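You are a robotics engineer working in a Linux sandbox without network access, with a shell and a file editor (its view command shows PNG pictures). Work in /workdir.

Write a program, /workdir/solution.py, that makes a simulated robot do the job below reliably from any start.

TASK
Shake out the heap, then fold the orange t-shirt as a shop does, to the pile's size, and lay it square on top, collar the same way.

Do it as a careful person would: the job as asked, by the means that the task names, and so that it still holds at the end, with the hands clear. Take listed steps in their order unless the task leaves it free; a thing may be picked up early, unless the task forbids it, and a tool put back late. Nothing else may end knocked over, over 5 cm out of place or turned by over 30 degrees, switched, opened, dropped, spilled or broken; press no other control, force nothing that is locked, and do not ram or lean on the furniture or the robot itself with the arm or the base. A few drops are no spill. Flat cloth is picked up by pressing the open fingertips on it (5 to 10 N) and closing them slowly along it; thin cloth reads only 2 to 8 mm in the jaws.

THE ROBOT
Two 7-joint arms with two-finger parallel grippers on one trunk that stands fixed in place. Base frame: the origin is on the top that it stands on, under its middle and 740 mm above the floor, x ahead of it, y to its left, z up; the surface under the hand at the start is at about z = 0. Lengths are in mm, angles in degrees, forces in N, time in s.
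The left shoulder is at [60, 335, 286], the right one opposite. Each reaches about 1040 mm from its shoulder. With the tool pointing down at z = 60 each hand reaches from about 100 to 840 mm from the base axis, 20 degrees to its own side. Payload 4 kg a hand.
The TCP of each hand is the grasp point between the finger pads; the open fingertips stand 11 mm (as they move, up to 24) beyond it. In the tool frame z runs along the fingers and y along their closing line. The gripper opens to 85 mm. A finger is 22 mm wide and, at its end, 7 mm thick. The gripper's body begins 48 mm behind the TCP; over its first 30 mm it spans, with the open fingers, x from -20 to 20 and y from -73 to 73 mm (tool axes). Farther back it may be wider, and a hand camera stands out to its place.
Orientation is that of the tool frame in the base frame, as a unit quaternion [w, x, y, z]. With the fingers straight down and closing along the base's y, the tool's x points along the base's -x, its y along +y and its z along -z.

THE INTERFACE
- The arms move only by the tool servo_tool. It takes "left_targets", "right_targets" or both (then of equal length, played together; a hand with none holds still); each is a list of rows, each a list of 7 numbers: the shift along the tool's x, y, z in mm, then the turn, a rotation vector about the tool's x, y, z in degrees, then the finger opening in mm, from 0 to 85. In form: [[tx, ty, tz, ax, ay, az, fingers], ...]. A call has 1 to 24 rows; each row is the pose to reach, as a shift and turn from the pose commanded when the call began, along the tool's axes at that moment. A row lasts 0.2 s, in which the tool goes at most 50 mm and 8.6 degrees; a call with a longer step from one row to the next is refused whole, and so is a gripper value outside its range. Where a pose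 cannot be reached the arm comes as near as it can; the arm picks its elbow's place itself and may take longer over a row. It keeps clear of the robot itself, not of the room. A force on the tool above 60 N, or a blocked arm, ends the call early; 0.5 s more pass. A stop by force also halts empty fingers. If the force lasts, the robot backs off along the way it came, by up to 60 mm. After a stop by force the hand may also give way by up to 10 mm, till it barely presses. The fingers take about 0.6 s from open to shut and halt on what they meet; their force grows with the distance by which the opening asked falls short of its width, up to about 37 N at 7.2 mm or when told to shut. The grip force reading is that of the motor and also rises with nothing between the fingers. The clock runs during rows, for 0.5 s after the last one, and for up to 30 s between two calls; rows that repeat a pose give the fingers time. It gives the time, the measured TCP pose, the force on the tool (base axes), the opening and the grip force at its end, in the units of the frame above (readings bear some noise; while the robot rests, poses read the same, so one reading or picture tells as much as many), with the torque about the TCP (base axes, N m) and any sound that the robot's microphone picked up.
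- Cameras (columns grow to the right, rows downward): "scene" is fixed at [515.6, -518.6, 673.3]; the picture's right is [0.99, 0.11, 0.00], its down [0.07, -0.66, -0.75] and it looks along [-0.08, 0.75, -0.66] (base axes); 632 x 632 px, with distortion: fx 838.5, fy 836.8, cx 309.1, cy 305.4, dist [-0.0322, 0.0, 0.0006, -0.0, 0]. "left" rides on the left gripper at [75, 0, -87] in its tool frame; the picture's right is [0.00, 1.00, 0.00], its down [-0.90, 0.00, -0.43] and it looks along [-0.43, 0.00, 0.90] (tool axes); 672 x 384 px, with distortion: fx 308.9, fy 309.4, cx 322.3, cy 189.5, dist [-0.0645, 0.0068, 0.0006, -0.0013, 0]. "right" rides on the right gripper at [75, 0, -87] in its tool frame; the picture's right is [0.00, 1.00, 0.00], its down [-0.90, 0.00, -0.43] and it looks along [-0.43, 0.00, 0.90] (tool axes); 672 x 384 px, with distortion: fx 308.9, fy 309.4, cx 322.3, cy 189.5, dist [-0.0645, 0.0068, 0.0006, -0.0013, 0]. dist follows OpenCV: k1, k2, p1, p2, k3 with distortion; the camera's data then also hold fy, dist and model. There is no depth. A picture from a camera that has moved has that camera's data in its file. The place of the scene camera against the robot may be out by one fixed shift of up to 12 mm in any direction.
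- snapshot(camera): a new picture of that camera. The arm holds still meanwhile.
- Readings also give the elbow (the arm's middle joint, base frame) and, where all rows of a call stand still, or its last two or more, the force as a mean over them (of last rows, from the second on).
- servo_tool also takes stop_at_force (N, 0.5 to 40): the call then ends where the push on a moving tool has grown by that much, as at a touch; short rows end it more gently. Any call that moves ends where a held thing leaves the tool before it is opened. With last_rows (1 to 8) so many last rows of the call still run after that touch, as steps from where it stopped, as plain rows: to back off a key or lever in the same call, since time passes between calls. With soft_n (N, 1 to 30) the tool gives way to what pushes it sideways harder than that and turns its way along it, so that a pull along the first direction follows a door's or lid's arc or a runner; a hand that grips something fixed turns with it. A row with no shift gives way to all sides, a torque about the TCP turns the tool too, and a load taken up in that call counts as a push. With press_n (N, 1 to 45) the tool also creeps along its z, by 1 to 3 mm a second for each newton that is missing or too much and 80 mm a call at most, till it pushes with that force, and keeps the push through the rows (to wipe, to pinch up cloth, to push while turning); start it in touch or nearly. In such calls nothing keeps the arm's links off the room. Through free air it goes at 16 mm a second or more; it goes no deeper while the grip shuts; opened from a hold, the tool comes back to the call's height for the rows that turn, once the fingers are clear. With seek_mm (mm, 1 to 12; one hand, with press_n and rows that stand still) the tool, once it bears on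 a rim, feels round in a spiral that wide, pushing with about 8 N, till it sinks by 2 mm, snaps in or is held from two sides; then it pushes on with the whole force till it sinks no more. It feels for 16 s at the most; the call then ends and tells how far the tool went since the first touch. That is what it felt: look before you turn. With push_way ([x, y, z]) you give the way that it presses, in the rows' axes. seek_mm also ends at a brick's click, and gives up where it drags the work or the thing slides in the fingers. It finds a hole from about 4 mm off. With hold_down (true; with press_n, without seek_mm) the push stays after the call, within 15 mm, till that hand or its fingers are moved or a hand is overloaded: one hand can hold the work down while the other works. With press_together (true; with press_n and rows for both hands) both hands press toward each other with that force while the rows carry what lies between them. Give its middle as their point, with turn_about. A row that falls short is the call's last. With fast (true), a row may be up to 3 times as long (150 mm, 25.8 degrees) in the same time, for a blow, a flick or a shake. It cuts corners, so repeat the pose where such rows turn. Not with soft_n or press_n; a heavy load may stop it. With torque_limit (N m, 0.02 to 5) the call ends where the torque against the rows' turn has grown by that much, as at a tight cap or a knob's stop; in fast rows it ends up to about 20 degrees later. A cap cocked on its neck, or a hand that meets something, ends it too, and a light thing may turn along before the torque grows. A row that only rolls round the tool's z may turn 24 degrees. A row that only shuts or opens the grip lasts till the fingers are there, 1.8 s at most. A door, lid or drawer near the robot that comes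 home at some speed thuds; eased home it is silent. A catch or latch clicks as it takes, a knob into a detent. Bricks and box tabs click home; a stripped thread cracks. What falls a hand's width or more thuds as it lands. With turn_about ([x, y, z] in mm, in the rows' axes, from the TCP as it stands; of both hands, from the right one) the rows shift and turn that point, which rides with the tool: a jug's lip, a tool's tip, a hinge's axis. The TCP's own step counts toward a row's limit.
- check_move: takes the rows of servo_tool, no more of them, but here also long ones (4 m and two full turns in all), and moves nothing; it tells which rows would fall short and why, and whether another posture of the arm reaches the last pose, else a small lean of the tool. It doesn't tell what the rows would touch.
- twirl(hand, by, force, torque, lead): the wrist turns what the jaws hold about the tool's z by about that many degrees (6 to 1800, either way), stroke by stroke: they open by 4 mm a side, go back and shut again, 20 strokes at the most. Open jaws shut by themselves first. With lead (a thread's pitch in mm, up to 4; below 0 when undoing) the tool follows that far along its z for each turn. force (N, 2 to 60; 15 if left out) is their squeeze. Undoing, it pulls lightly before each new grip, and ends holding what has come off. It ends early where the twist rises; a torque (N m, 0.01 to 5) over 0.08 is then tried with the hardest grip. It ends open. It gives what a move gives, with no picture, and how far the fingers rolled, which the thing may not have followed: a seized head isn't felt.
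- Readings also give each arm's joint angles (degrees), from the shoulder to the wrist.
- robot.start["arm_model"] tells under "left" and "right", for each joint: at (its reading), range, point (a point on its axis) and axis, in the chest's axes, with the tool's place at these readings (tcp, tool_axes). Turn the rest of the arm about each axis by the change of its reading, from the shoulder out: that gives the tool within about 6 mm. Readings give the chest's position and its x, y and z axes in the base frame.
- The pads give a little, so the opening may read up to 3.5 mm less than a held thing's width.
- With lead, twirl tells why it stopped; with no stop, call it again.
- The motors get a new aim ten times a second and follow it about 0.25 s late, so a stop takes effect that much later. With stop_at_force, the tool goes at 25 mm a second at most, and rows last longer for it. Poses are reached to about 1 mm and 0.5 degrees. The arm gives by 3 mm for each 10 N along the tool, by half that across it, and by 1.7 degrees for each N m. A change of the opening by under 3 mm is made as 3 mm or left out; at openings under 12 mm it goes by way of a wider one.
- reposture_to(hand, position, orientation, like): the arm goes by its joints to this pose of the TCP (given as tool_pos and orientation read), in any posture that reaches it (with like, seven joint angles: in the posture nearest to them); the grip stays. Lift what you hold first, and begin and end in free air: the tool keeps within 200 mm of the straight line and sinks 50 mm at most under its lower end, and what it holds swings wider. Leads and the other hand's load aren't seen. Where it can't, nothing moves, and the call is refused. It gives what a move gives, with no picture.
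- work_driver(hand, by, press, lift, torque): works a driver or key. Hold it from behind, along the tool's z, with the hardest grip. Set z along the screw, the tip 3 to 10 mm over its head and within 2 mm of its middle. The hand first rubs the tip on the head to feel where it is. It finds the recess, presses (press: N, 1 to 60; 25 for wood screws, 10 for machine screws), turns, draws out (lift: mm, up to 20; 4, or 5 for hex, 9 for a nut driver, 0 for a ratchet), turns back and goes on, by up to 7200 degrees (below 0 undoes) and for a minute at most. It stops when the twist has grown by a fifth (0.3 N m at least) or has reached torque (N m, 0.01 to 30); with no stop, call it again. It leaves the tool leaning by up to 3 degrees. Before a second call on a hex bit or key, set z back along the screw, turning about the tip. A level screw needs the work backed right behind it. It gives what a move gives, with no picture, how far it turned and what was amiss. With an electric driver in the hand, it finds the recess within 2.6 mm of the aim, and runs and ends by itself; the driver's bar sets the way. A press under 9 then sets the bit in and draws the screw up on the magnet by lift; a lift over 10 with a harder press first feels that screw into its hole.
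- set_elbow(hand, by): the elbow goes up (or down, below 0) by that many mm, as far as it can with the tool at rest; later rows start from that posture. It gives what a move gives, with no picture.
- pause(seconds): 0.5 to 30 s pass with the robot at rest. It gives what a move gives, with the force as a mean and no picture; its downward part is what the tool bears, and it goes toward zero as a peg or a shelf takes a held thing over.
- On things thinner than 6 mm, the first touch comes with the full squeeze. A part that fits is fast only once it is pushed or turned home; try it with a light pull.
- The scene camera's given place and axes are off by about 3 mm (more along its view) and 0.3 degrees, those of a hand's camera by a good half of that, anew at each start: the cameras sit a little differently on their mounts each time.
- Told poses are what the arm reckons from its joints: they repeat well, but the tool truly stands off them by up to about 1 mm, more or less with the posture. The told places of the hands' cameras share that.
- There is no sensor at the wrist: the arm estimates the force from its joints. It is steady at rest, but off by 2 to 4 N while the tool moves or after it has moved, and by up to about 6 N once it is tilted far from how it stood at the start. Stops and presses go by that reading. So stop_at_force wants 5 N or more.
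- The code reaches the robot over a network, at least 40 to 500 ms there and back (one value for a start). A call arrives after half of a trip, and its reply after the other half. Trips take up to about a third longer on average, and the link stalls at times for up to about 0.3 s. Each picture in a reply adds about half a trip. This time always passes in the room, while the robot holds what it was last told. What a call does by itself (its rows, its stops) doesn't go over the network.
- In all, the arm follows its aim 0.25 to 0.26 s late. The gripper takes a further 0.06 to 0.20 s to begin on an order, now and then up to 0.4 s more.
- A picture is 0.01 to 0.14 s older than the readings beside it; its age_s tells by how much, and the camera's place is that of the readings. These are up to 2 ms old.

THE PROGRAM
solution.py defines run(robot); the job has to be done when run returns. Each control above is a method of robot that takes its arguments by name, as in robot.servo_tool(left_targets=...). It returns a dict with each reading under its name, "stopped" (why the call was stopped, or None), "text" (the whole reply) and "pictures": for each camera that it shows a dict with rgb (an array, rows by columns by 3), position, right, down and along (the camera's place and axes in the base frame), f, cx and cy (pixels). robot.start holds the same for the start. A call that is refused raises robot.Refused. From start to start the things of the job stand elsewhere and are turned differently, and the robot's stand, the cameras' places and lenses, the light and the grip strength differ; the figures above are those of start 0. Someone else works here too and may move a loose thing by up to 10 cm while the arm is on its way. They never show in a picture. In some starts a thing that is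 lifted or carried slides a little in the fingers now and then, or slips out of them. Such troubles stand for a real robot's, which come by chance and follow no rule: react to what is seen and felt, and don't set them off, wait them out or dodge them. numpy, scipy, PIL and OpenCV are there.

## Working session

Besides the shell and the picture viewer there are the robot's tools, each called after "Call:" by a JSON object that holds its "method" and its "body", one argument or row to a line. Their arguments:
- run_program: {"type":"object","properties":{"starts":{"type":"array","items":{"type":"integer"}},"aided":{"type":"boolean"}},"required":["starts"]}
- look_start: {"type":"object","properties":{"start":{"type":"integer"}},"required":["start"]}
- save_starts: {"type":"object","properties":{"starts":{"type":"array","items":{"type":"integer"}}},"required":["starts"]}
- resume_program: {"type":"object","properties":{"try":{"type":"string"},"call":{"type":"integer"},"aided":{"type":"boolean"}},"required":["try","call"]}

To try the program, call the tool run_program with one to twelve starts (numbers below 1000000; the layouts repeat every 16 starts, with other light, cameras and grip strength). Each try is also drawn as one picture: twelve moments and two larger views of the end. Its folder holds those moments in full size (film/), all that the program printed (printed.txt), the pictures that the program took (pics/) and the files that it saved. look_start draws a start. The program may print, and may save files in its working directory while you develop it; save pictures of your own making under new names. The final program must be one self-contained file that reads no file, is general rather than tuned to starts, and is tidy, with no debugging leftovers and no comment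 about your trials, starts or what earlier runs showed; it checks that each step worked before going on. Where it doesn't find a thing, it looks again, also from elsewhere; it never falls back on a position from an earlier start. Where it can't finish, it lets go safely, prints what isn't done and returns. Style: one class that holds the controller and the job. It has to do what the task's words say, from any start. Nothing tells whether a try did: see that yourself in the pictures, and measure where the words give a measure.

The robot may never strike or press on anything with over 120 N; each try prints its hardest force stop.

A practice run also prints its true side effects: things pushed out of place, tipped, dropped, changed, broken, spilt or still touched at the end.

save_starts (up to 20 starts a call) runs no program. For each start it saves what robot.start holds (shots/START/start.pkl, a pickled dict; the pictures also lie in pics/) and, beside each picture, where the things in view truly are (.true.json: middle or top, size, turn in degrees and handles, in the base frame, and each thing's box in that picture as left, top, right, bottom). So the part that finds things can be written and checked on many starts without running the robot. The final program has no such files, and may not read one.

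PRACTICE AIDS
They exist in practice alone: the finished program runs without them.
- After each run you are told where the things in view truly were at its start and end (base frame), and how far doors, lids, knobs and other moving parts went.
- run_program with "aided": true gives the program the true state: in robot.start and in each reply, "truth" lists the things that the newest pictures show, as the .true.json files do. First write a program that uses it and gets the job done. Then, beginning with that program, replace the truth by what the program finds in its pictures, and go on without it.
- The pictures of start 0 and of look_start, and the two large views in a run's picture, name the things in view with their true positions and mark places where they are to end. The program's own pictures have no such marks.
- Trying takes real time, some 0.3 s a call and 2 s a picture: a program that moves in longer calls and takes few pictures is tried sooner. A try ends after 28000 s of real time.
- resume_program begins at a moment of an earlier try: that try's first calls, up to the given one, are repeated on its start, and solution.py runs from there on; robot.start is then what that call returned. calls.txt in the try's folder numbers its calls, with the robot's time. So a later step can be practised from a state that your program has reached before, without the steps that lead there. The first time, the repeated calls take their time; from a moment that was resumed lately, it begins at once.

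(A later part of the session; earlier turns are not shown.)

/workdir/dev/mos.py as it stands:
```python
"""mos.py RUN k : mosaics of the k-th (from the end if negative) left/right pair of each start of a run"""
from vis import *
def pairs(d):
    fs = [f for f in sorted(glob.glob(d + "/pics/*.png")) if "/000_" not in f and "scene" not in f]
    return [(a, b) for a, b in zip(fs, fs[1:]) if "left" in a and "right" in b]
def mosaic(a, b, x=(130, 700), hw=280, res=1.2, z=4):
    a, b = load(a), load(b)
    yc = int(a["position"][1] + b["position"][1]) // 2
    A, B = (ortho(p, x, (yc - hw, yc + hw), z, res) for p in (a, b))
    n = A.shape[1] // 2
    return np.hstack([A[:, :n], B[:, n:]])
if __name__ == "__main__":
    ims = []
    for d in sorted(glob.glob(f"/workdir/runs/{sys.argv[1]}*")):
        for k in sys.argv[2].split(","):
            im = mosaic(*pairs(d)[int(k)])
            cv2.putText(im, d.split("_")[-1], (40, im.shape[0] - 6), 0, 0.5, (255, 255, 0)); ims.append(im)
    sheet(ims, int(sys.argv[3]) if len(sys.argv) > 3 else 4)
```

```bash
cd /workdir/dev; python rep.py 017 | cut -c1-260; cat rep.py; cat judge.py; cat own.py
```

```text
112 e <Interrupted: the cloth was missed> e h open 435x308 f f f f strip 154,168,180,176,166 | packet 222x194 top 38 w6.7/6.4 | final 9,4,-4,1 neck 104,-4 top 44 <DONE> <KeyError: 'box'>
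113 e h open 437x306 f f f f <Starting over: test> 
     #69 unfold/bring_back/shake_and_lay STOP stopped in row 5 (left hand): the arm was blocked (upper arm on something outside)
     <Interrupted: stopped in row 5 (left hand): the arm was blocked (upper > 
     #72 put_down/bring_back/shake_and_lay STOP stopped in row 6 (left hand): the arm was blocked (upper arm on something outside)
     
     #74 attempt/put_down STOP stopped in row 4 (left hand): the arm was blocked (upper arm on something outside)
     <RuntimeError: stopped in row 4 (left hand): the arm was blocked (upper>
114 e h open 437x306 f f f f strip 156,172,184,176,164 | packet 216x190 top 39 w7.6/6.9 | final 10,7,-1,-6 neck 110,-1 top 44 <DONE> <KeyError: 'box'>
115 e h open 442x308 f f f f strip 164,178,179,170,158 | packet 218x188 top 40 w5.2/5.5 | final 1,3,-3,2 neck 104,11 top 41 e h h h h h e e h e <Starting over: the shirt did not come to lie open> <KeyError: 'box'>
116 e h open 440x306 f f f f strip 160,172,180,182,176 | packet 226x195 top 44 w6.0/6.8 | final 7,4,0,-3 neck 109,-6 top 41 <DONE> <KeyError: 'box'>
117 e h open 437x306 f f f f strip 156,171,177,173,168 | packet 215x185 top 40 w6.4/6.0 | final 7,2,-1,-6 neck 87,-6 top 40 <DONE> <KeyError: 'box'>
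118 e h open 445x312 f f f f strip 142,156,170,168,160 | packet 218x186 top 39 w8.0/6.4 | final -1,3,-3,-8 neck 101,2 top 45 <DONE> <KeyError: 'box'>
119 e h open 438x308 f f f f strip 156,166,178,172,158 <Starting over: test> e h h h open 438x290 f f f f strip 162,154,149,157,164 <Starting over: the sides are not folded to the pile's width> <KeyError: 'box'>
120 e h h h open 434x300 f f f f strip 168,180,180,170,156 <Interrupted: the cloth was missed> <Interrupted: the cloth was missed> | packet 222x202 top 47 w7.0/7.7 | final 10,6,-7,-6 neck 104,-8 top 44 <DONE> <KeyError: 'box'>
121 e h open 442x304 f f f f strip 162,170,178,176,168 | packet 218x196 top 46 w6.7/7.2 | final 10,2,-2,5 neck 102,5 top 45 <DONE> <KeyError: 'box'>
122 e h open 436x314 f f f f strip 162,172,184,178,172 | packet 220x195 top 38 w6.9/6.9 | final 9,4,-2,-2 neck 105,-1 top 40 <DONE> <KeyError: 'box'>
125 e h open 437x310 f f f f strip 158,170,190,181,167 | packet 220x199 top 40 w7.2/7.9 | final 7,4,1,-5 neck 101,-4 top 40 <DONE> <KeyError: 'box'>
"""rep.py RUN: one-line-per-event compact report"""
from off import *
import re,ast
for d in sorted(glob.glob(f"/workdir/runs/{sys.argv[1]}*"),key=lambda d:(d.split("/")[-1][:3],num(d))):
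    f=folder(num(d)); T=None; out=[]; p=PILE[num(d)%16]; P=np.array([p[0],p[1],p[2]+90.]); w=""
    for l in open(d+"/log.txt"):
        l=l.rstrip(); tag=l.split(" ")[0]; N=[float(x) for x in re.findall(r"-?\d+\.?\d*",l)]
        if l.startswith("   truth"): T=ast.literal_eval(l[9:])
        if "carry_to_pile/pinch n=1 " in l: out.append("w"+"/".join(re.findall(r" w([0-9.]+)",l)))
        if "STOP" in l and "changed by as much" not in l: out.append("\n     "+l.split(" ")[0]+" "+l.split(" ")[4]+" "+re.sub(r"hand out of reach, approached as far as the arm can|; the commanded.*","",l[l.index("STOP"):])[:130]+"\n    ")
        if tag=="hem": out.append("h" if "None" not in l else "e")
        if tag=="open": out.append(f"open {N[3]:.0f}x{N[4]:.0f}")
        if tag=="flap": out.append("f")
        if tag=="strip": out.append("strip "+",".join(f"{a+b:.0f}" for a,b in zip(N[5::2],N[6::2])))
        if tag=="packet": out.append(f"| packet {N[3]:.0f}x{N[4]:.0f}"+(f" top {T['top_z']}" if T else ""))
        if tag=="final":
            out.append(f"| final {','.join(f'{x:.0f}' for x in N)}")
            if T: n=f.to_frame(P,np.array(T['neck'][:2])); out.append(f"neck {n[0]:.0f},{n[1]:.0f} top {T['top_z']-42}")
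        if tag=="survey": S=np.array(N[2:5])
        if tag=="aligned":
            A=f.to_frame(P,f.to_table(S,np.array(N).reshape(-1,2))); s=sorted(A[[1,3],0]); t=sorted(A[[4,5],1]); out.append(f"s{s[0]:.0f}..{s[1]:.0f} t{t[0]:.0f}..{t[1]:.0f} = {s[1]-s[0]:.0f}x{t[1]-t[0]:.0f}")
        if tag in("Interrupted:","Starting","DONE","Not") or "Error" in tag: out.append("<"+l[:70]+">")
    print(num(d),*out)
"""judge.py RUN: truth of packet and final in own frames + pinch widths"""
from off import *
import re,ast
for d in sorted(glob.glob(f"/workdir/runs/{sys.argv[1]}*"),key=lambda d:(d.split("/")[-1][:3],num(d))):
    f=folder(num(d)); T=None; out=""; w=[]
    p=PILE[num(d)%16]; P=np.array([p[0],p[1],p[2]+90.])
    for l in open(d+"/log.txt"):
        if l.startswith("   truth"): T=ast.literal_eval(l[9:])
        if "pinch n=1 " in l: w.append("/".join(re.findall(r" w([0-9.]+)",l)))
        if T and (l.startswith("packet") or l.startswith("final")):
            F=P if l[0]=="f" else np.array([float(x) for x in l.split("[")[1].split("]")[0].split()])
            c=f.to_frame(F,np.array(T['corners'])[:,:2]); n=f.to_frame(F,np.array(T['neck'][:2])); m=f.to_frame(F,np.array(T['centre'][:2])); z=42*(l[0]=="f")
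            out+=f" | {l[0]} s{c[:,0].min():.0f}..{c[:,0].max():.0f} t{c[:,1].min():.0f}..{c[:,1].max():.0f} neck {n[0]:.0f},{n[1]:.0f} mid {m[0]:.0f},{m[1]:.0f},{T['centre'][2]-z} top {T['top_z']-z}"
    print(num(d),out,"|",*w[-2:])
"""own.py RUN: the shirt's own corners in the packet's and the pile's frames"""
from off import *
import re,ast
for d in sorted(glob.glob(f"/workdir/runs/{sys.argv[1]}*"),key=lambda d:(d.split("/")[-1][:3],num(d))):
    f=folder(num(d)); T=None; out=""
    p=PILE[num(d)%16]; P=np.array([p[0],p[1],p[2]+90.])
    for l in open(d+"/log.txt"):
        if l.startswith("   truth"): T=ast.literal_eval(l[9:])
        if T and l.split(" ")[0] in ("strip","packet","final"):
            F=P if l[0]=="f" else np.array([float(x) for x in l.split("[")[1].split("]")[0].split()])
            if l[0]=="s": S=F
            c=f.to_frame(F,np.array(T['own_corners'])[:,:2]); n=f.to_frame(F,np.array(T['neck'][:2])); z=42*(l[0]=="f")
            out+=f"\n    {l[0]} neck {n[0]:.0f},{n[1]:.0f} own "+" ".join(f"({a[0]:.0f},{a[1]:.0f},{o[2]-z})" for a,o in zip(c,T['own_corners']))+(f" hem at {f.to_frame(F,S[:2]).round()}" if l[0]=="p" else "")+(" "+l.split("]",1)[1].strip()[:4]+" [["+l.split("[[")[1].strip().replace(".0","") if l[0]=="s" else "")
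    print(num(d),out)
```

```bash
cd /workdir/dev; cat off.py stage.py raw.py; cat ../runs/017_start114/log.txt | cut -c1-230; cat ../runs/017_start114/printed.txt
```

```text
"""offline access to the class"""
import pickle, glob, sys
from vis import load, sheet
from mos import pairs
src = "".join(open(f"/workdir/dev/{f}").read() for f in sorted(x.split("/")[-1] for x in glob.glob("/workdir/dev/p[0-9]_*.py")))
exec(compile(src, "sol", "exec"))
class Fake:
    Refused = ValueError
    def __init__(s, k): s.start = pickle.load(open(f"/workdir/shots/{k % 16}/start.pkl", "rb"))
WX = {8: 591, 10: 641, 2: 741, 7: 741, 11: 741, 13: 741}
WY = {6: 226, 11: 226, 12: 226, 2: 326, 10: 426, 13: 426, 8: 476, 9: 476, 7: 526}
PILE = [(269,-360,-57),(360,-370,-71),(346,-325,-81),(427,-438,-86),(298,-408,-95),(435,-417,-105),(288,-421,-65),(319,-172,-100),(310,-152,-110),(396,-211,-121),(331,-203,-73),(463,-404,-95),(342,-460,-100),(433,-255,-55),(368,-376,-105),(384,-376,-118)]
def num(d): return int(d.split("start")[-1].split("_")[0])
def folder(k, walls=True):
    f = ShirtFolder(Fake(k))
    if walls: f.walls = np.array([WX.get(k % 16, 691), WY.get(k % 16, 276) + 205.])
    return f
def show(colour, marks=(), x=(60, 760), y=(-320, 320), label="", zoom=1.5, masks=()):
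    im = np.clip(np.exp(colour) * [105, 92, 80], 0, 255).astype(np.uint8)
    im = cv2.resize(im, None, fx=zoom, fy=zoom, interpolation=cv2.INTER_CUBIC)
    px = lambda p: (int(round(((p[1] + 800) / CELL + .5) * zoom - .5)), int(round((p[0] / CELL + .5) * zoom - .5)))
    for m, c in masks:
        cs, _ = cv2.findContours(cv2.resize(m.astype(np.uint8), None, fx=zoom, fy=zoom, interpolation=cv2.INTER_NEAREST), cv2.RETR_LIST, cv2.CHAIN_APPROX_NONE)
        cv2.drawContours(im, cs, -1, c, 1)
    for m in marks:
        m = np.asarray(m)
        if m.ndim == 1: cv2.circle(im, px(m), 3, (0, 255, 255), -1)
        else: cv2.polylines(im, [np.array([px(p) for p in m])], len(m) > 2, (0, 255, 0), 1)
    a, b = px((x[0], y[0])), px((x[1], y[1]))
    im = np.ascontiguousarray(im[max(a[1], 0):b[1], max(a[0], 0):b[0]][::-1, ::-1])
    cv2.putText(im, label, (4, im.shape[0] - 6), 0, 0.45, (255, 255, 0))
    return im
"""stage.py RUN tag[,tag] [cols]: top views of the picture pair just before each log line that starts with tag (tag:k = only k-th)"""
from off import *
import re
ims=[]
sel=sys.argv[4].split(",") if len(sys.argv)>4 else None
for d in sorted(glob.glob(f"/workdir/runs/{sys.argv[1]}*"),key=lambda d:(d.split("/")[-1][:3],num(d))):
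    if sel and str(num(d)) not in sel: continue
    f=folder(num(d)); L=open(d+"/log.txt").read().split("\n")
    files=[x for x in sorted(glob.glob(d+"/pics/*.png")) if "/000_" not in x]
    for tag in sys.argv[2].split(","):
        name,*k=tag.split(":"); hits=[]; n=0
        for l in L:
            if re.match(r"#\d+ snap",l): n+=1
            if l.startswith(name+" "): hits.append(n)
        if k: hits=hits[int(k[0]):][:1]
        for n in hits:
            fs=[x for x in files[n-2:n] if "scene" not in x]
            if name=="final": fs=fs[-1:]
            pics=[load(x) for x in fs]
            z={"final":55,"packet":12,"strip":8}.get(name,4)
            c,_=f.top_view(pics,z); m=np.mean([p["position"][:2] for p in pics],axis=0)
            hx,hy={"strip":(250,150),"packet":(160,150),"final":(180,180)}.get(name,(260,270))
            marks=[]
            if name=="final":
                p=PILE[num(d)%16]; m=np.array(p[:2]); marks=[f.to_table(np.array([p[0],p[1],p[2]+90.]),np.array([[1,1],[1,-1],[-1,-1],[-1,1]])*[114.5,94.5])]
            ims.append(show(c,marks,x=(m[0]-hx,m[0]+hx),y=(m[1]-hy,m[1]+hy),zoom={"final":1.8,"packet":1.8}.get(name,0.95),label=f"{num(d)} {tag}"))
sheet(ims,int(sys.argv[3]) if len(sys.argv)>3 else 6)
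"""raw.py cols height RUN:start,start:sel,sel ...   sel = negative index from the end, or a function name found in the log's snap lines"""
from off import *
import re
ims=[]; H=int(sys.argv[2])
for a in sys.argv[3:]:
    run,ks,ns=a.split(":")
    for k in ks.split(","):
        d=glob.glob(f'/workdir/runs/{run}_start{k}*')[0]
        files=[x for x in sorted(glob.glob(d+"/pics/*.png")) if "/000_" not in x]
        snaps=[l for l in open(d+"/log.txt") if re.match(r"#\d+ snap",l)]
        for n in ns.split(","):
            for fn in [files[int(n)]] if n[0]=="-" else [f for f,l in zip(files,snaps) if n in l]:
                im=cv2.imread(fn)[...,::-1]; im=np.ascontiguousarray(cv2.resize(im,None,fx=H/im.shape[0],fy=H/im.shape[0],interpolation=cv2.INTER_AREA))
                cv2.putText(im,f"{k} {n} {fn.split('/')[-1][:3]}",(4,14),0,0.5,(255,255,0)); ims.append(im)
sheet(ims,int(sys.argv[1]))
{'dH': -8, 'dF': -15, 'ds': -15, 'over': 32, 'zl': 28, 'arc': 0.35, 'sdepth': 22, 'd': 90, 'bite': 30, 'fwd': 6, 'comb': 18, 'fcomb': 15, 'pcomb': 15, 'pitch': 12, 'back': 0.85, 'short': 10, 'redo': None}
#1 [3s t=2.9] repos survey/ease_arms n=0 | 502,300,277 F0,1,2 w85.1 E210,367,677 J-12,22,-22,87,9,73,168 | 434,-151,287 F0,0,0 w85.1 E201,-343,682 J-2,20,-39,91,13,74,142 
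#2 [6s t=6.0] servo survey/look/hover n=8 | 350,226,461 F1,1,-2 w85.1 E45,335,706 J-2,-2,-12,81,-10,99,79 | 350,-77,461 F0,0,-1 w85.1 E91,-300,704 J52,6,20,74,-10,96,57 
#3 [10s t=9.3] repos survey/look/hover/ease_arms n=0 | 350,226,460 F1,1,-2 w85.1 E46,335,706 J-2,-2,-11,81,-10,99,79 | 350,-78,461 F0,0,0 w85.1 E115,-331,703 J5,8,-35,72,-3,95,50 
#4 snap left look
   truth {'centre': [597, 95, 32], 'corners': [[518, 176, 4], [604, -32, 9], [677, 21, 2], [562, 212, 3]], 'top_z': 111, 'own_corners': [[520, 117, 1], [592, 100, 1], [611, -15, 1], [570, 186, 1]], 'lies_open': 0.21, 'neck': [669,
#5 snap right look
#6 [16s t=12.7] servo find_pile/look_at_pile/hover n=6 | 380,53,431 F0,1,0 w85.1 E134,317,700 J15,11,-23,74,-6,88,52 | 326,-397,431 F0,0,0 w85.1 E88,-351,705 J-28,5,-6,81,-8,108,111 
#7 [19s t=14.7] repos survey/find_pile/look_at_pile/hover/ease_arms n=0 | 380,53,431 F-1,1,0 w85.1 E120,299,701 J32,9,-1,75,-10,88,56 | 327,-397,431 F0,0,0 w85.1 E88,-351,705 J-28,5,-6,81,-8,108,111 
#8 [21s t=16.7] repos survey/find_pile/look_at_pile/hover/ease_arms n=0 | 380,53,431 F-1,1,0 w85.1 E120,299,701 J32,9,-2,75,-10,88,56 | 327,-397,430 F0,-1,0 w85.1 E82,-367,704 J-51,6,-32,80,-6,108,108 
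   truth {'centre': [597, 95, 32], 'corners': [[518, 176, 4], [604, -32, 9], [677, 21, 2], [562, 212, 3]], 'top_z': 111, 'own_corners': [[520, 117, 1], [592, 100, 1], [611, -15, 1], [570, 186, 1]], 'lies_open': 0.21, 'neck': [669,
#9 snap right look_at_pile
survey [742. 536.] [ 345.  -320.8    9.2] [226.7 186. ] 42.94072872062604 [590.   41.2   0. ]
#10 [26s t=20.4] servo find_shirt/look/hover n=7 | 603,246,461 F-1,0,-1 w85.1 E289,314,639 J5,33,8,34,-16,108,86 | 602,-59,460 F1,0,0 w85.1 E306,-287,625 J12,37,-35,33,15,98,57 
#11 snap left look
   truth {'centre': [597, 95, 32], 'corners': [[518, 176, 4], [604, -32, 9], [677, 21, 2], [562, 212, 3]], 'top_z': 111, 'own_corners': [[520, 117, 1], [592, 100, 1], [611, -15, 1], [570, 186, 1]], 'lies_open': 0.21, 'neck': [669,
#12 snap right look
hem None 0 False 28032 (array([669.7,  31.2, -39. ]), 195.50460614302168, 162.69120542475588)
#13 [34s t=24.4] servo spread/spread_by_ends/pinch n=6 | 561,196,90 F0,1,1 w32.3 E336,320,604 J3,41,-14,91,7,46,139 | 623,-10,90 F2,0,1 w32.0 E451,-292,437 J7,70,-63,54,53,79,119 
#14 [54s t=26.1] servo spread/spread_by_ends/pinch n=5 | 562,195,27 F-2,2,3 w32.3 E368,316,572 J4,47,-14,94,9,38,138 | 624,-10,27 F0,0,4 w32.0 E461,-292,407 J7,74,-60,57,55,72,118 
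#15 [96s t=28.2] servo spread/spread_by_ends/pinch n=7 | 566,182,28 F-1,3,7 w4.0 E370,323,571 J2,48,-16,94,8,36,138 | 620,3,27 F0,-3,7 w4.0 E462,-294,404 J6,74,-61,57,54,71,118 
#16 [123s t=29.6] servo spread/spread_by_ends/pinch n=1 | 566,181,37 F-1,0,-1 w2.3 E365,320,576 J3,47,-15,94,6,36,140 | 619,4,36 F0,0,0 w3.6 E461,-293,409 J6,74,-62,57,53,72,118 
#17 [191s t=33.5] servo attempt/spread/spread_by_ends n=15 | 300,130,465 F-1,1,0 w2.3 E71,334,706 J11,2,-30,76,1,103,139 | 299,-49,465 F2,0,0 w3.6 E232,-338,670 J1,25,-84,66,26,109,104 
#18 [262s t=39.0] servo attempt/spread/spread_by_ends n=24 | 300,226,465 F0,1,-1 w2.3 E13,337,704 J1,-6,-18,83,-2,103,147 | 300,-143,464 F0,1,0 w3.6 E184,-418,678 J-30,22,-102,76,22,107,113 
#19 [292s t=41.1] servo attempt/spread/spread_by_ends n=7 | 300,253,465 F-1,-3,-1 w2.3 E7,335,703 J-1,-7,-15,84,-2,104,149 | 300,-170,464 F1,4,1 w4.3 E177,-443,674 J-39,24,-109,79,23,108,114 
#20 [328s t=43.3] servo spread/spread_by_ends/shake_and_lay n=6 | 299,253,520 F-1,-2,-2 w2.3 E22,336,705 J0,-5,-14,72,-2,113,147 | 299,-171,520 F2,3,-2 w4.3 E174,-418,682 J-32,21,-104,66,23,118,117 
#21 [410s t=48.2] servo spread/spread_by_ends/shake_and_lay n=21 | 620,252,41 F0,-2,0 w2.3 E387,319,550 J3,51,-9,79,9,50,139 | 619,-170,40 F0,2,2 w4.3 E437,-403,457 J-10,67,-58,74,56,69,110 
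#22 [439s t=50.4] servo spread_by_ends/shake_and_lay/let_go n=7 | 658,253,105 F0,0,-1 w26.4 E385,321,553 J2,51,-10,66,8,64,140 | 658,-171,106 F2,0,0 w26.4 E435,-387,468 J-7,65,-61,61,53,79,117 
#23 [448s t=53.0] servo find_shirt/look/hover n=6 | 474,193,461 F-1,2,0 w85.1 E175,300,689 J17,16,9,60,-13,102,79 | 474,-110,461 F0,-1,1 w85.1 E228,-334,672 J1,24,-39,53,7,102,55 
#24 snap left look
   truth {'centre': [548, 58, 8], 'corners': [[377, 206, 2], [383, -104, 8], [657, -155, 5], [645, 266, 11]], 'top_z': 34, 'own_corners': [[377, 206, 2], [383, -104, 8], [620, -172, 1], [628, 258, 1]], 'lies_open': 0.64, 'neck': [
#25 snap right look
hem [ 379.    50.  -178.1] 150.08331019803634 False 91260 (array([649.2,  57.1,  -0.3]), 281.23548726551144, 311.0059346106648)
#26 [455s t=57.4] servo spread/spread_by_hem/pinch n=5 | 379,184,91 F-2,0,-1 w32.0 E215,251,669 J29,24,4,125,0,28,63 | 389,-84,90 F0,-1,2 w32.0 E280,-265,639 J18,33,-28,112,29,38,27 
#27 [473s t=59.8] servo spread/spread_by_hem/pinch n=5 | 379,184,25 F0,1,0 w32.0 E273,224,633 J28,34,3,127,0,16,63 | 388,-84,25 F0,-1,2 w32.0 E312,-228,607 J23,40,-21,115,35,28,21 
#28 [503s t=62.0] servo spread/spread_by_hem/pinch n=7 | 394,184,26 F-1,1,4 w2.3 E271,219,633 J29,34,4,128,0,13,62 | 403,-83,25 F0,0,5 w3.3 E307,-222,609 J25,40,-19,116,37,26,19 
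#29 [518s t=63.0] servo spread/spread_by_hem/pinch n=1 | 393,184,36 F0,0,-2 w2.3 E262,224,640 J29,33,5,127,1,15,62 | 403,-84,36 F1,0,-1 w3.3 E302,-229,615 J24,39,-20,115,36,28,20 
#30 [556s t=66.3] servo attempt/spread/spread_by_hem n=12 | 300,174,495 F0,1,0 w2.3 E53,341,706 J32,-2,0,74,0,108,57 | 300,-92,495 F1,0,-1 w3.3 E114,-326,703 J12,8,-41,65,5,108,40 
#31 [576s t=68.5] servo spread/spread_by_hem/shake_and_lay n=6 | 300,173,520 F-2,1,-1 w2.3 E61,336,707 J32,0,-1,67,0,113,57 | 300,-91,520 F1,0,0 w3.3 E121,-323,702 J13,9,-40,59,6,113,39 
#32 [620s t=74.0] servo spread/spread_by_hem/shake_and_lay n=24 | 566,173,40 F0,0,0 w2.3 E352,231,573 J20,47,5,88,-5,45,77 | 566,-91,40 F-1,0,1 w3.3 E390,-270,540 J11,53,-26,80,26,52,46 
#33 [634s t=76.2] servo spread_by_hem/shake_and_lay/let_go n=7 | 604,174,105 F0,0,-1 w26.4 E345,237,581 J19,45,6,77,-5,58,78 | 604,-91,106 F2,0,1 w26.1 E385,-276,548 J10,52,-27,69,24,65,51 
#34 [636s t=78.3] servo find_shirt/look/hover n=6 | 393,192,461 F0,1,0 w85.1 E95,326,705 J15,5,2,74,-10,98,74 | 394,-110,461 F0,0,0 w85.1 E143,-342,698 J-4,12,-40,68,0,96,54 
#35 snap left look
   truth {'centre': [362, 39, 6], 'corners': [[241, 239, 10], [247, -184, 9], [590, -106, 5], [588, 190, 11]], 'top_z': 32, 'own_corners': [[580, 188, 17], [582, -108, 13], [241, -174, 1], [242, 226, 1]], 'lies_open': 0.91, 'neck'
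#36 snap right look
open [589.4  39.   -0.7] 436.91645054903245 306.0959321242749
flap [-70.  -70.5] [152.2 151.9]
#37 [643s t=81.9] servo attempt/turn_flaps/pinch n=7 | 521,189,90 F-1,1,0 w29.0 E282,146,593 J41,43,42,99,-39,54,18 | 517,-110,90 F1,-3,0 w29.7 E277,-153,600 J40,41,27,93,-26,50,-3 
#38 [650s t=83.7] servo attempt/turn_flaps/pinch n=5 | 521,189,26 F0,1,0 w29.0 E315,141,562 J38,48,36,101,-44,46,23 | 517,-109,25 F1,0,2 w29.7 E309,-144,570 J38,47,22,96,-30,42,0 
#39 [677s t=86.3] servo attempt/turn_flaps/pinch n=7 | 522,176,26 F-1,2,3 w2.6 E317,149,565 J36,48,34,101,-46,45,24 | 517,-96,26 F0,-2,2 w2.6 E312,-149,571 J37,47,21,96,-31,41,1 
#40 [687s t=87.2] servo attempt/turn_flaps/pinch n=1 | 521,176,36 F-1,2,-2 w2.6 E312,150,571 J37,47,35,101,-45,46,23 | 518,-96,36 F1,1,-1 w2.6 E307,-151,576 J37,46,21,95,-31,43,0 
#41 [723s t=91.3] servo fold_in/attempt/turn_flaps n=17 | 522,230,134 F0,0,0 w25.7 E265,162,613 J41,38,46,98,-32,58,17 | 518,-95,36 F1,1,-1 w2.6 E307,-151,576 J37,46,21,95,-31,43,0 
#42 [749s t=95.5] servo fold_in/attempt/turn_flaps n=17 | 522,230,134 F0,1,1 w25.7 E264,161,613 J41,38,46,98,-32,58,17 | 516,-150,135 F0,0,-1 w25.7 E257,-169,621 J41,37,31,93,-22,56,-3 
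#43 [752s t=97.8] servo find_shirt/look/hover n=7 | 376,190,461 F-1,1,-2 w85.1 E79,328,706 J22,2,8,77,-10,98,74 | 377,-113,461 F1,1,-1 w85.1 E122,-341,702 J-4,9,-39,71,-2,96,55 
#44 snap left look
   truth {'centre': [369, 38, 8], 'corners': [[159, 80, 9], [302, -177, 3], [595, -38, 2], [293, 238, 9]], 'top_z': 30, 'own_corners': [[569, 53, 6], [578, 27, 17], [292, -171, 5], [281, 228, 2]], 'lies_open': 0.68, 'neck': [162, 
#45 snap right look
flap [-69.  -70.9] [80.2 83.9]
flap [-296.3 -285.4] [191.5 214.4]
#46 [758s t=101.8] servo attempt/turn_flaps/pinch n=7 | 295,231,90 F-1,2,-2 w29.0 E187,306,686 J13,18,-7,138,-2,24,-17 | 301,-169,90 F0,1,1 w29.0 E189,-267,681 J28,20,-3,134,-5,24,-27 
#47 [767s t=103.5] servo attempt/turn_flaps/pinch n=5 | 296,231,26 F0,-1,1 w29.0 E272,281,646 J14,31,-6,142,-2,7,-17 | 302,-169,25 F0,1,2 w29.0 E261,-232,643 J27,32,-4,137,-6,9,-26 
#48 [796s t=105.9] servo attempt/turn_flaps/pinch n=7 | 296,217,26 F0,1,3 w2.0 E280,300,643 J9,32,-11,141,-3,7,-15 | 302,-156,26 F1,-2,4 w2.3 E266,-240,642 J25,32,-7,137,-6,8,-25 
#49 [814s t=106.8] servo attempt/turn_flaps/pinch n=1 | 296,217,37 F0,0,-1 w2.0 E266,303,652 J9,30,-12,141,-3,10,-16 | 301,-155,36 F1,0,-1 w2.3 E254,-245,649 J25,30,-7,137,-7,10,-25 
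#50 [831s t=108.1] servo fold_in/attempt/turn_flaps n=2 | 295,233,37 F0,1,-2 w2.0 E247,261,656 J22,28,0,142,0,10,-21 | 302,-153,36 F1,0,0 w2.0 E231,-202,648 J38,30,3,134,-5,16,-32 
#51 [861s t=109.9] servo fold_in/attempt/turn_flaps n=5 | 284,76,116 F-1,2,-1 w2.0 E164,221,679 J48,21,0,122,0,36,-48 | 302,-153,36 F1,0,0 w2.0 E231,-202,648 J38,30,3,134,-5,16,-32 
#52 snap left turn_flaps
mid 0 [589.4  39.   -0.7] [-305.7   34.8] [ 91.3 179.3   0.    0.    0. ]
#53 [914s t=114.3] servo fold_in/attempt/turn_flaps n=16 | 295,232,134 F-1,0,-1 w26.1 E127,304,700 J25,10,4,135,-2,35,-20 | 302,-153,36 F1,0,0 w2.0 E231,-202,648 J38,30,3,134,-5,16,-32 
#54 [933s t=116.4] servo fold_in/attempt/turn_flaps n=7 | 295,232,134 F-1,0,0 w26.1 E128,303,700 J26,10,4,135,-1,35,-20 | 294,11,119 F2,-2,1 w2.0 E166,-163,657 J59,28,5,109,-3,43,-53 
   truth {'centre': [367, 36, 12], 'corners': [[179, 110, 12], [186, -55, 7], [595, -38, 2], [595, 116, 13]], 'top_z': 102, 'own_corners': [[569, 54, 6], [577, 28, 18], [284, 10, 102], [268, 4, 14]], 'lies_open': 0.52, 'neck': [16
#55 snap right turn_flaps
mid 1 [589.4  39.   -0.7] [-294.8  -33.1] [  94.3 -180.7    0.     0.     0. ]
#56 [961s t=120.8] servo fold_in/attempt/turn_flaps n=16 | 295,232,134 F-1,0,0 w26.1 E128,303,700 J26,10,4,135,-1,35,-20 | 301,-148,135 F0,1,0 w26.4 E145,-262,692 J42,15,6,127,-3,38,-34 
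#57 [964s t=123.8] servo find_shirt/look/hover n=7 | 353,188,460 F0,1,-1 w85.1 E61,343,706 J62,-2,44,81,-8,98,70 | 354,-116,461 F0,0,-1 w85.1 E85,-324,706 J25,4,-4,76,-8,96,60 
#58 [967s t=126.4] repos fold_in/find_shirt/look/hover/ease_arms n=0 | 353,189,461 F-1,0,0 w85.1 E61,339,707 J50,-1,33,80,-9,98,71 | 353,-115,461 F0,0,-1 w85.1 E85,-324,706 J25,4,-4,76,-8,96,60 
#59 [968s t=128.6] repos fold_in/find_shirt/look/hover/ease_arms n=0 | 353,189,461 F-1,0,0 w85.1 E61,339,707 J50,-1,33,80,-9,98,71 | 354,-116,460 F0,0,0 w85.1 E95,-336,705 J1,5,-31,74,-6,96,57 
#60 snap left look
   truth {'centre': [366, 43, 8], 'corners': [[178, 110, 11], [178, -36, 9], [595, -38, 3], [595, 117, 13]], 'top_z': 36, 'own_corners': [[569, 54, 6], [576, 28, 18], [282, 93, 23], [267, 10, 12]], 'lies_open': 0.51, 'neck': [161,
#61 snap right look
flap [-234.8 -220.9] [94.3 89.6]
strip [591.1  40.2  -1.1] 436.1153015680154 176.12290570890272 [[79.0, 77.0], [86.0, 86.0], [92.0, 92.0], [88.0, 88.0], [81.0, 83.0]]
#62 [975s t=132.5] servo attempt/turn_collar/pinch n=6 | 197,124,92 F-2,1,-1 w31.7 E224,257,666 J26,25,5,140,-50,38,161 | 182,-34,91 F1,0,1 w32.0 E232,-263,664 J23,26,-35,136,-9,14,88 
#63 [985s t=134.2] servo attempt/turn_collar/pinch n=5 | 197,123,28 F-1,2,5 w31.7 E333,298,605 J8,41,-19,142,-59,17,172 | 183,-33,27 F0,-1,6 w32.3 E292,-209,616 J29,39,-29,139,-6,-1,89 
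#64 [1017s t=137.0] servo attempt/turn_collar/pinch n=7 | 207,115,28 F-4,4,8 w4.0 E363,366,575 J-6,47,-32,141,-50,11,166 | 193,-24,28 F0,-2,6 w4.0 E292,-209,615 J29,39,-29,140,-6,-6,90 
#65 [1032s t=138.1] servo attempt/turn_collar/pinch n=1 | 209,114,38 F0,2,-1 w3.3 E349,358,590 J-4,44,-31,141,-49,13,164 | 193,-24,39 F2,0,0 w4.0 E283,-218,625 J28,37,-30,140,-6,-4,89 
#66 [1083s t=142.0] servo fold_half/attempt/turn_collar n=15 | 586,108,52 F-2,1,0 w2.6 E410,247,505 J14,58,14,70,-43,72,62 | 590,-34,52 F1,0,0 w3.6 E424,-288,494 J8,61,-14,66,-21,62,40 
#67 [1104s t=144.6] servo attempt/turn_collar/let_go n=7 | 606,129,117 F0,1,-2 w26.1 E389,261,538 J13,53,16,68,-42,77,60 | 611,-57,117 F1,0,-1 w25.7 E401,-300,531 J6,55,-14,64,-20,66,39 
#68 [1107s t=146.7] servo find_shirt/look/hover n=6 | 491,194,461 F0,1,-1 w85.1 E190,289,684 J20,19,16,57,-15,104,81 | 491,-110,461 F1,1,1 w85.1 E225,-304,672 J11,24,-19,50,-1,102,61 
#69 [1108s t=148.3] repos fold_half/find_shirt/look/hover/ease_arms n=0 | 491,194,461 F0,1,-1 w85.1 E190,289,684 J20,19,16,57,-15,104,81 | 491,-110,461 F1,1,0 w85.1 E240,-322,666 J5,26,-34,49,6,103,56 
#70 snap left look
   truth {'centre': [487, 40, 14], 'corners': [[393, 139, 14], [394, -55, 13], [599, -38, 2], [600, 126, 8]], 'top_z': 39, 'own_corners': [[578, 56, 6], [583, 28, 16], [475, 65, 5], [518, 9, 14]], 'lies_open': 0.27, 'neck': [601, 
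#71 snap right look
#72 [1113s t=151.3] servo find_pile/look_at_pile/hover n=5 | 380,82,431 F0,3,0 w85.1 E106,304,703 J35,7,8,78,-12,89,62 | 347,-368,430 F0,2,0 w85.1 E95,-366,704 J-39,7,-25,79,-8,107,102 
   truth {'centre': [487, 40, 14], 'corners': [[393, 139, 14], [394, -55, 13], [599, -38, 2], [600, 126, 8]], 'top_z': 39, 'own_corners': [[578, 56, 6], [583, 28, 16], [475, 65, 5], [518, 9, 14]], 'lies_open': 0.27, 'neck': [601, 
#73 snap right look_at_pile
#74 [1117s t=153.9] servo find_shirt/look/hover n=5 | 491,196,461 F-1,0,0 w85.1 E190,292,684 J19,19,14,57,-15,104,81 | 491,-108,461 F0,1,0 w85.1 E242,-325,665 J4,26,-36,50,7,103,56 
#75 snap left look
   truth {'centre': [487, 40, 14], 'corners': [[393, 139, 14], [394, -55, 13], [599, -38, 2], [600, 126, 8]], 'top_z': 39, 'own_corners': [[578, 56, 6], [583, 28, 16], [475, 65, 5], [518, 9, 14]], 'lies_open': 0.27, 'neck': [601, 
#76 snap right look
packet [495.   41.1  -1.1] [216.  190.2] [-96.1  -1. ] [467.   43.3   1.2]
#77 [1123s t=157.8] servo attempt/carry_to_pile/pinch n=7 | 514,121,91 F0,0,0 w47.9 E259,61,541 J55,52,63,98,-60,68,29 | 511,-42,92 F0,0,0 w47.9 E266,-128,592 J46,43,30,92,-37,51,0 
#78 [1134s t=159.6] servo attempt/carry_to_pile/pinch n=5 | 514,121,27 F-1,0,2 w48.5 E284,50,506 J53,58,58,100,-67,62,34 | 512,-41,27 F1,0,2 w47.9 E296,-116,561 J43,49,26,94,-42,44,4 
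#79 [1174s t=161.7] servo attempt/carry_to_pile/pinch n=7 | 515,103,31 F0,3,3 w7.9 E311,88,521 J45,55,51,103,-75,64,44 | 512,-24,30 F0,-2,2 w7.3 E323,-166,571 J33,47,15,98,-52,39,18 
#80 [1205s t=163.3] servo attempt/carry_to_pile/pinch n=1 | 514,103,41 F-1,0,-1 w7.6 E307,87,525 J46,55,53,103,-74,66,43 | 512,-23,40 F0,0,-1 w6.9 E317,-167,576 J33,46,16,98,-51,40,16 
#81 [1238s t=165.4] servo stack/attempt/carry_to_pile n=7 | 448,106,219 F0,0,-2 w7.6 E133,168,667 J69,24,70,117,-59,57,34 | 446,-24,219 F0,1,-2 w6.9 E149,-239,687 J48,17,24,112,-39,36,1 
#82 [1293s t=168.9] servo stack/attempt/carry_to_pile n=13 | 251,-272,203 F0,-1,-1 w7.6 E-41,51,585 J112,44,61,89,-46,45,-50 | 271,-399,204 F1,0,2 w6.9 E117,-341,703 J-4,7,52,131,-29,66,83 
#83 [1339s t=171.5] servo stack/attempt/carry_to_pile n=8 | 359,-255,86 F-2,0,0 w7.6 E134,16,556 J78,50,34,87,-59,40,-24 | 380,-382,85 F0,-1,2 w6.9 E323,-326,614 J2,38,43,119,-47,63,81 
#84 [1365s t=173.7] servo attempt/carry_to_pile/let_go n=7 | 355,-227,151 F-1,0,-1 w25.7 E115,52,597 J80,42,39,89,-54,45,-27 | 384,-409,151 F-1,3,0 w26.1 E288,-325,639 J3,32,48,112,-39,73,75 
#85 [1373s t=176.6] servo lies_square/look_at_pile/hover n=7 | 380,82,431 F-2,0,0 w85.1 E115,318,703 J18,8,-14,77,-9,89,59 | 347,-369,431 F0,-2,0 w85.1 E107,-324,704 J15,6,38,81,-12,108,111 
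#86 [1376s t=180.6] repos lies_square/look_at_pile/hover/ease_arms n=0 | 380,82,430 F-2,0,0 w85.1 E116,318,703 J18,8,-14,77,-9,89,59 | 348,-368,431 F1,0,-1 w85.1 E96,-370,703 J-41,8,-28,79,-7,107,102 
   truth {'centre': [341, -321, 55], 'corners': [[237, -240, 52], [272, -434, 54], [450, -387, 72], [420, -215, 48]], 'top_z': 86, 'own_corners': [[433, -280, 46], [435, -315, 56], [324, -299, 47], [377, -343, 55]], 'lies_open': 0
#87 snap right look_at_pile
final 9.831477590188882 [ 7.3 -1.3] -6.384112006754293
DONE
#88 [1379s t=182.5] servo _run_code n=4 | 380,82,430 F-2,0,0 w85.1 E116,318,703 J18,8,-14,77,-9,89,59 | 349,-345,430 F0,-1,-1 w85.1 E78,-359,705 J-48,5,-25,85,-20,104,120 
   truth {'centre': [341, -321, 55], 'corners': [[237, -240, 52], [272, -434, 54], [450, -387, 72], [420, -215, 48]], 'top_z': 86, 'own_corners': [[433, -280, 46], [435, -315, 56], [324, -299, 47], [377, -343, 55]], 'lies_open': 0
#89 snap right _run_code
Traceback (most recent call last):
  File "solution.py", line 809, in run
    pic = f.snap(1); l, t, r, b = f.robot.truth["box"]
                                  ~~~~~~~~~~~~~^^^^^^^
KeyError: 'box'
```

```bash
cd /workdir/dev; python stage.py 017 strip,final 6 112,114,116,117,120,121
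```

```text
(no output)
```

View /tmp/v.png

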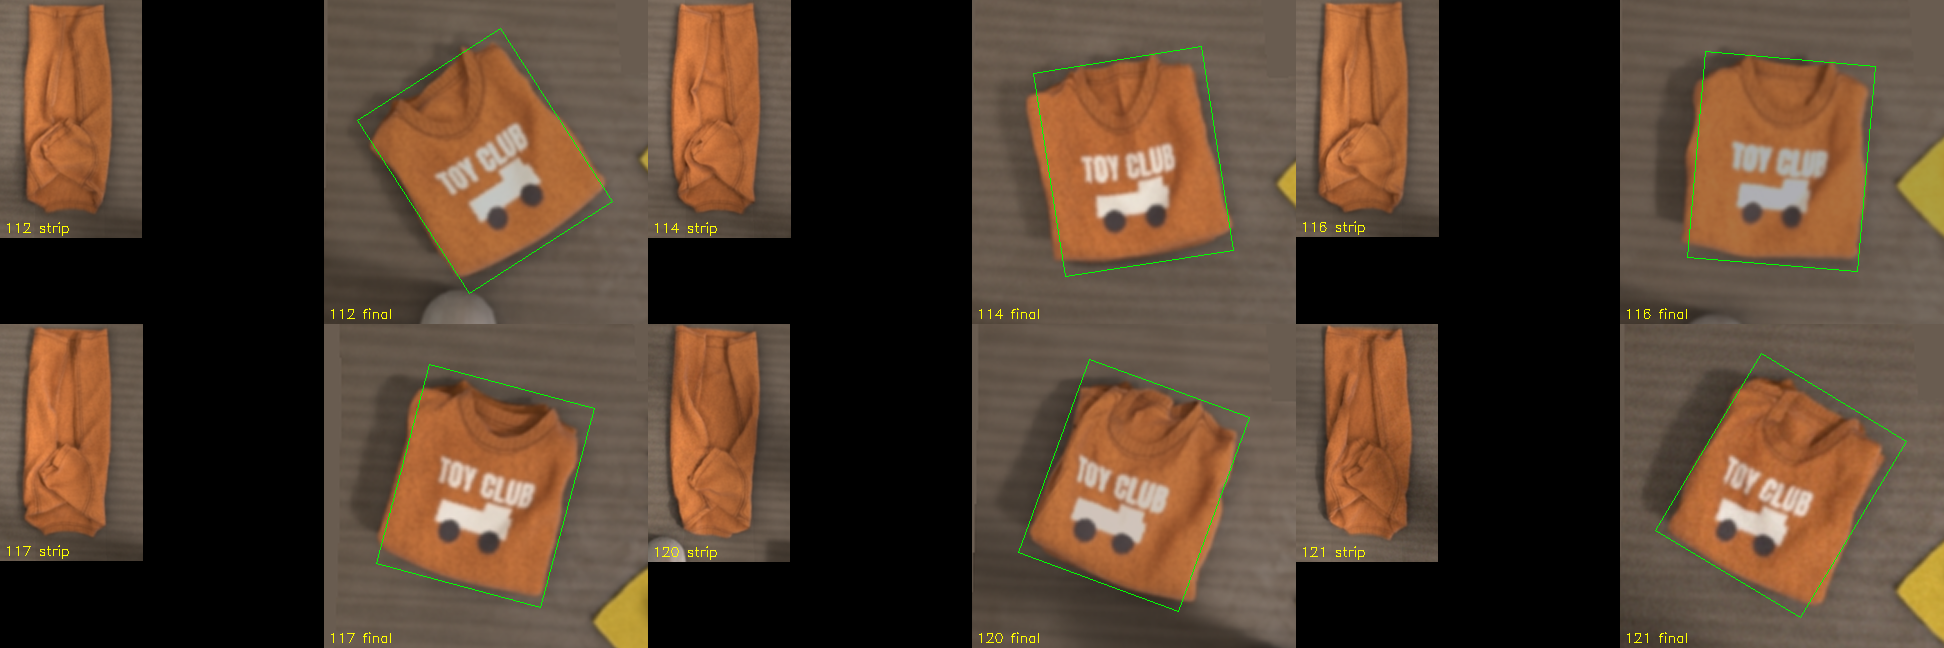

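```bash
cd /workdir/dev; ls ../runs | awk -F'_start' '{printf "%s:%s(%d) ", $1,$2,$2%16}'; echo; python stage.py 01[67] hem,open,flap:1,strip,packet 8 104,105,120,121
```

```text
002:1(1) 003:0(0) 004:0(0) 005:0(0) 005:1(1) 005:2(2) 005:3(3) 006:7(7) 007:0(0) 007:1(1) 007:14(14) 007:15(15) 007:2(2) 007:3(3) 007:4(4) 007:5(5) 008:0(0) 008:1(1) 008:11(11) 008:12(12) 008:14(14) 008:15(15) 008:17(1) 008:2(2) 008:3(3) 008:4(4) 008:5(5) 008:6(6) 009:16(0) 009:18(2) 009:19(3) 009:22(6) 009:23(7) 009:24(8) 009:25(9) 009:26(10) 009:27(11) 009:28(12) 009:29(13) 009:31(15) 010:32(0) 010:33(1) 010:34(2) 010:35(3) 010:36(4) 010:37(5) 010:38(6) 010:39(7) 010:40(8) 010:41(9) 010:42(10) 010:43(11) 011:48(0) 011:49(1) 011:50(2) 011:51(3) 011:52(4) 011:53(5) 011:54(6) 011:55(7) 011:56(8) 011:58(10) 011:59(11) 011:61(13) 012:56(8) 013:64(0) 013:65(1) 013:66(2) 013:67(3) 013:68(4) 013:71(7) 013:72(8) 013:73(9) 013:74(10) 013:75(11) 013:76(12) 013:77(13) 014:7(7) 015:80(0) 015:81(1) 015:82(2) 015:83(3) 015:85(5) 015:86(6) 015:87(7) 015:88(8) 015:89(9) 015:90(10) 015:91(11) 015:94(14) 016:100(4) 016:101(5) 016:102(6) 016:103(7) 016:104(8) 016:105(9) 016:106(10) 016:108(12) 016:96(0) 016:97(1) 016:98(2) 016:99(3) 017:112(0) 017:113(1) 017:114(2) 017:115(3) 017:116(4) 017:117(5) 017:118(6) 017:119(7) 017:120(8) 017:121(9) 017:122(10) 017:125(13) 
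```

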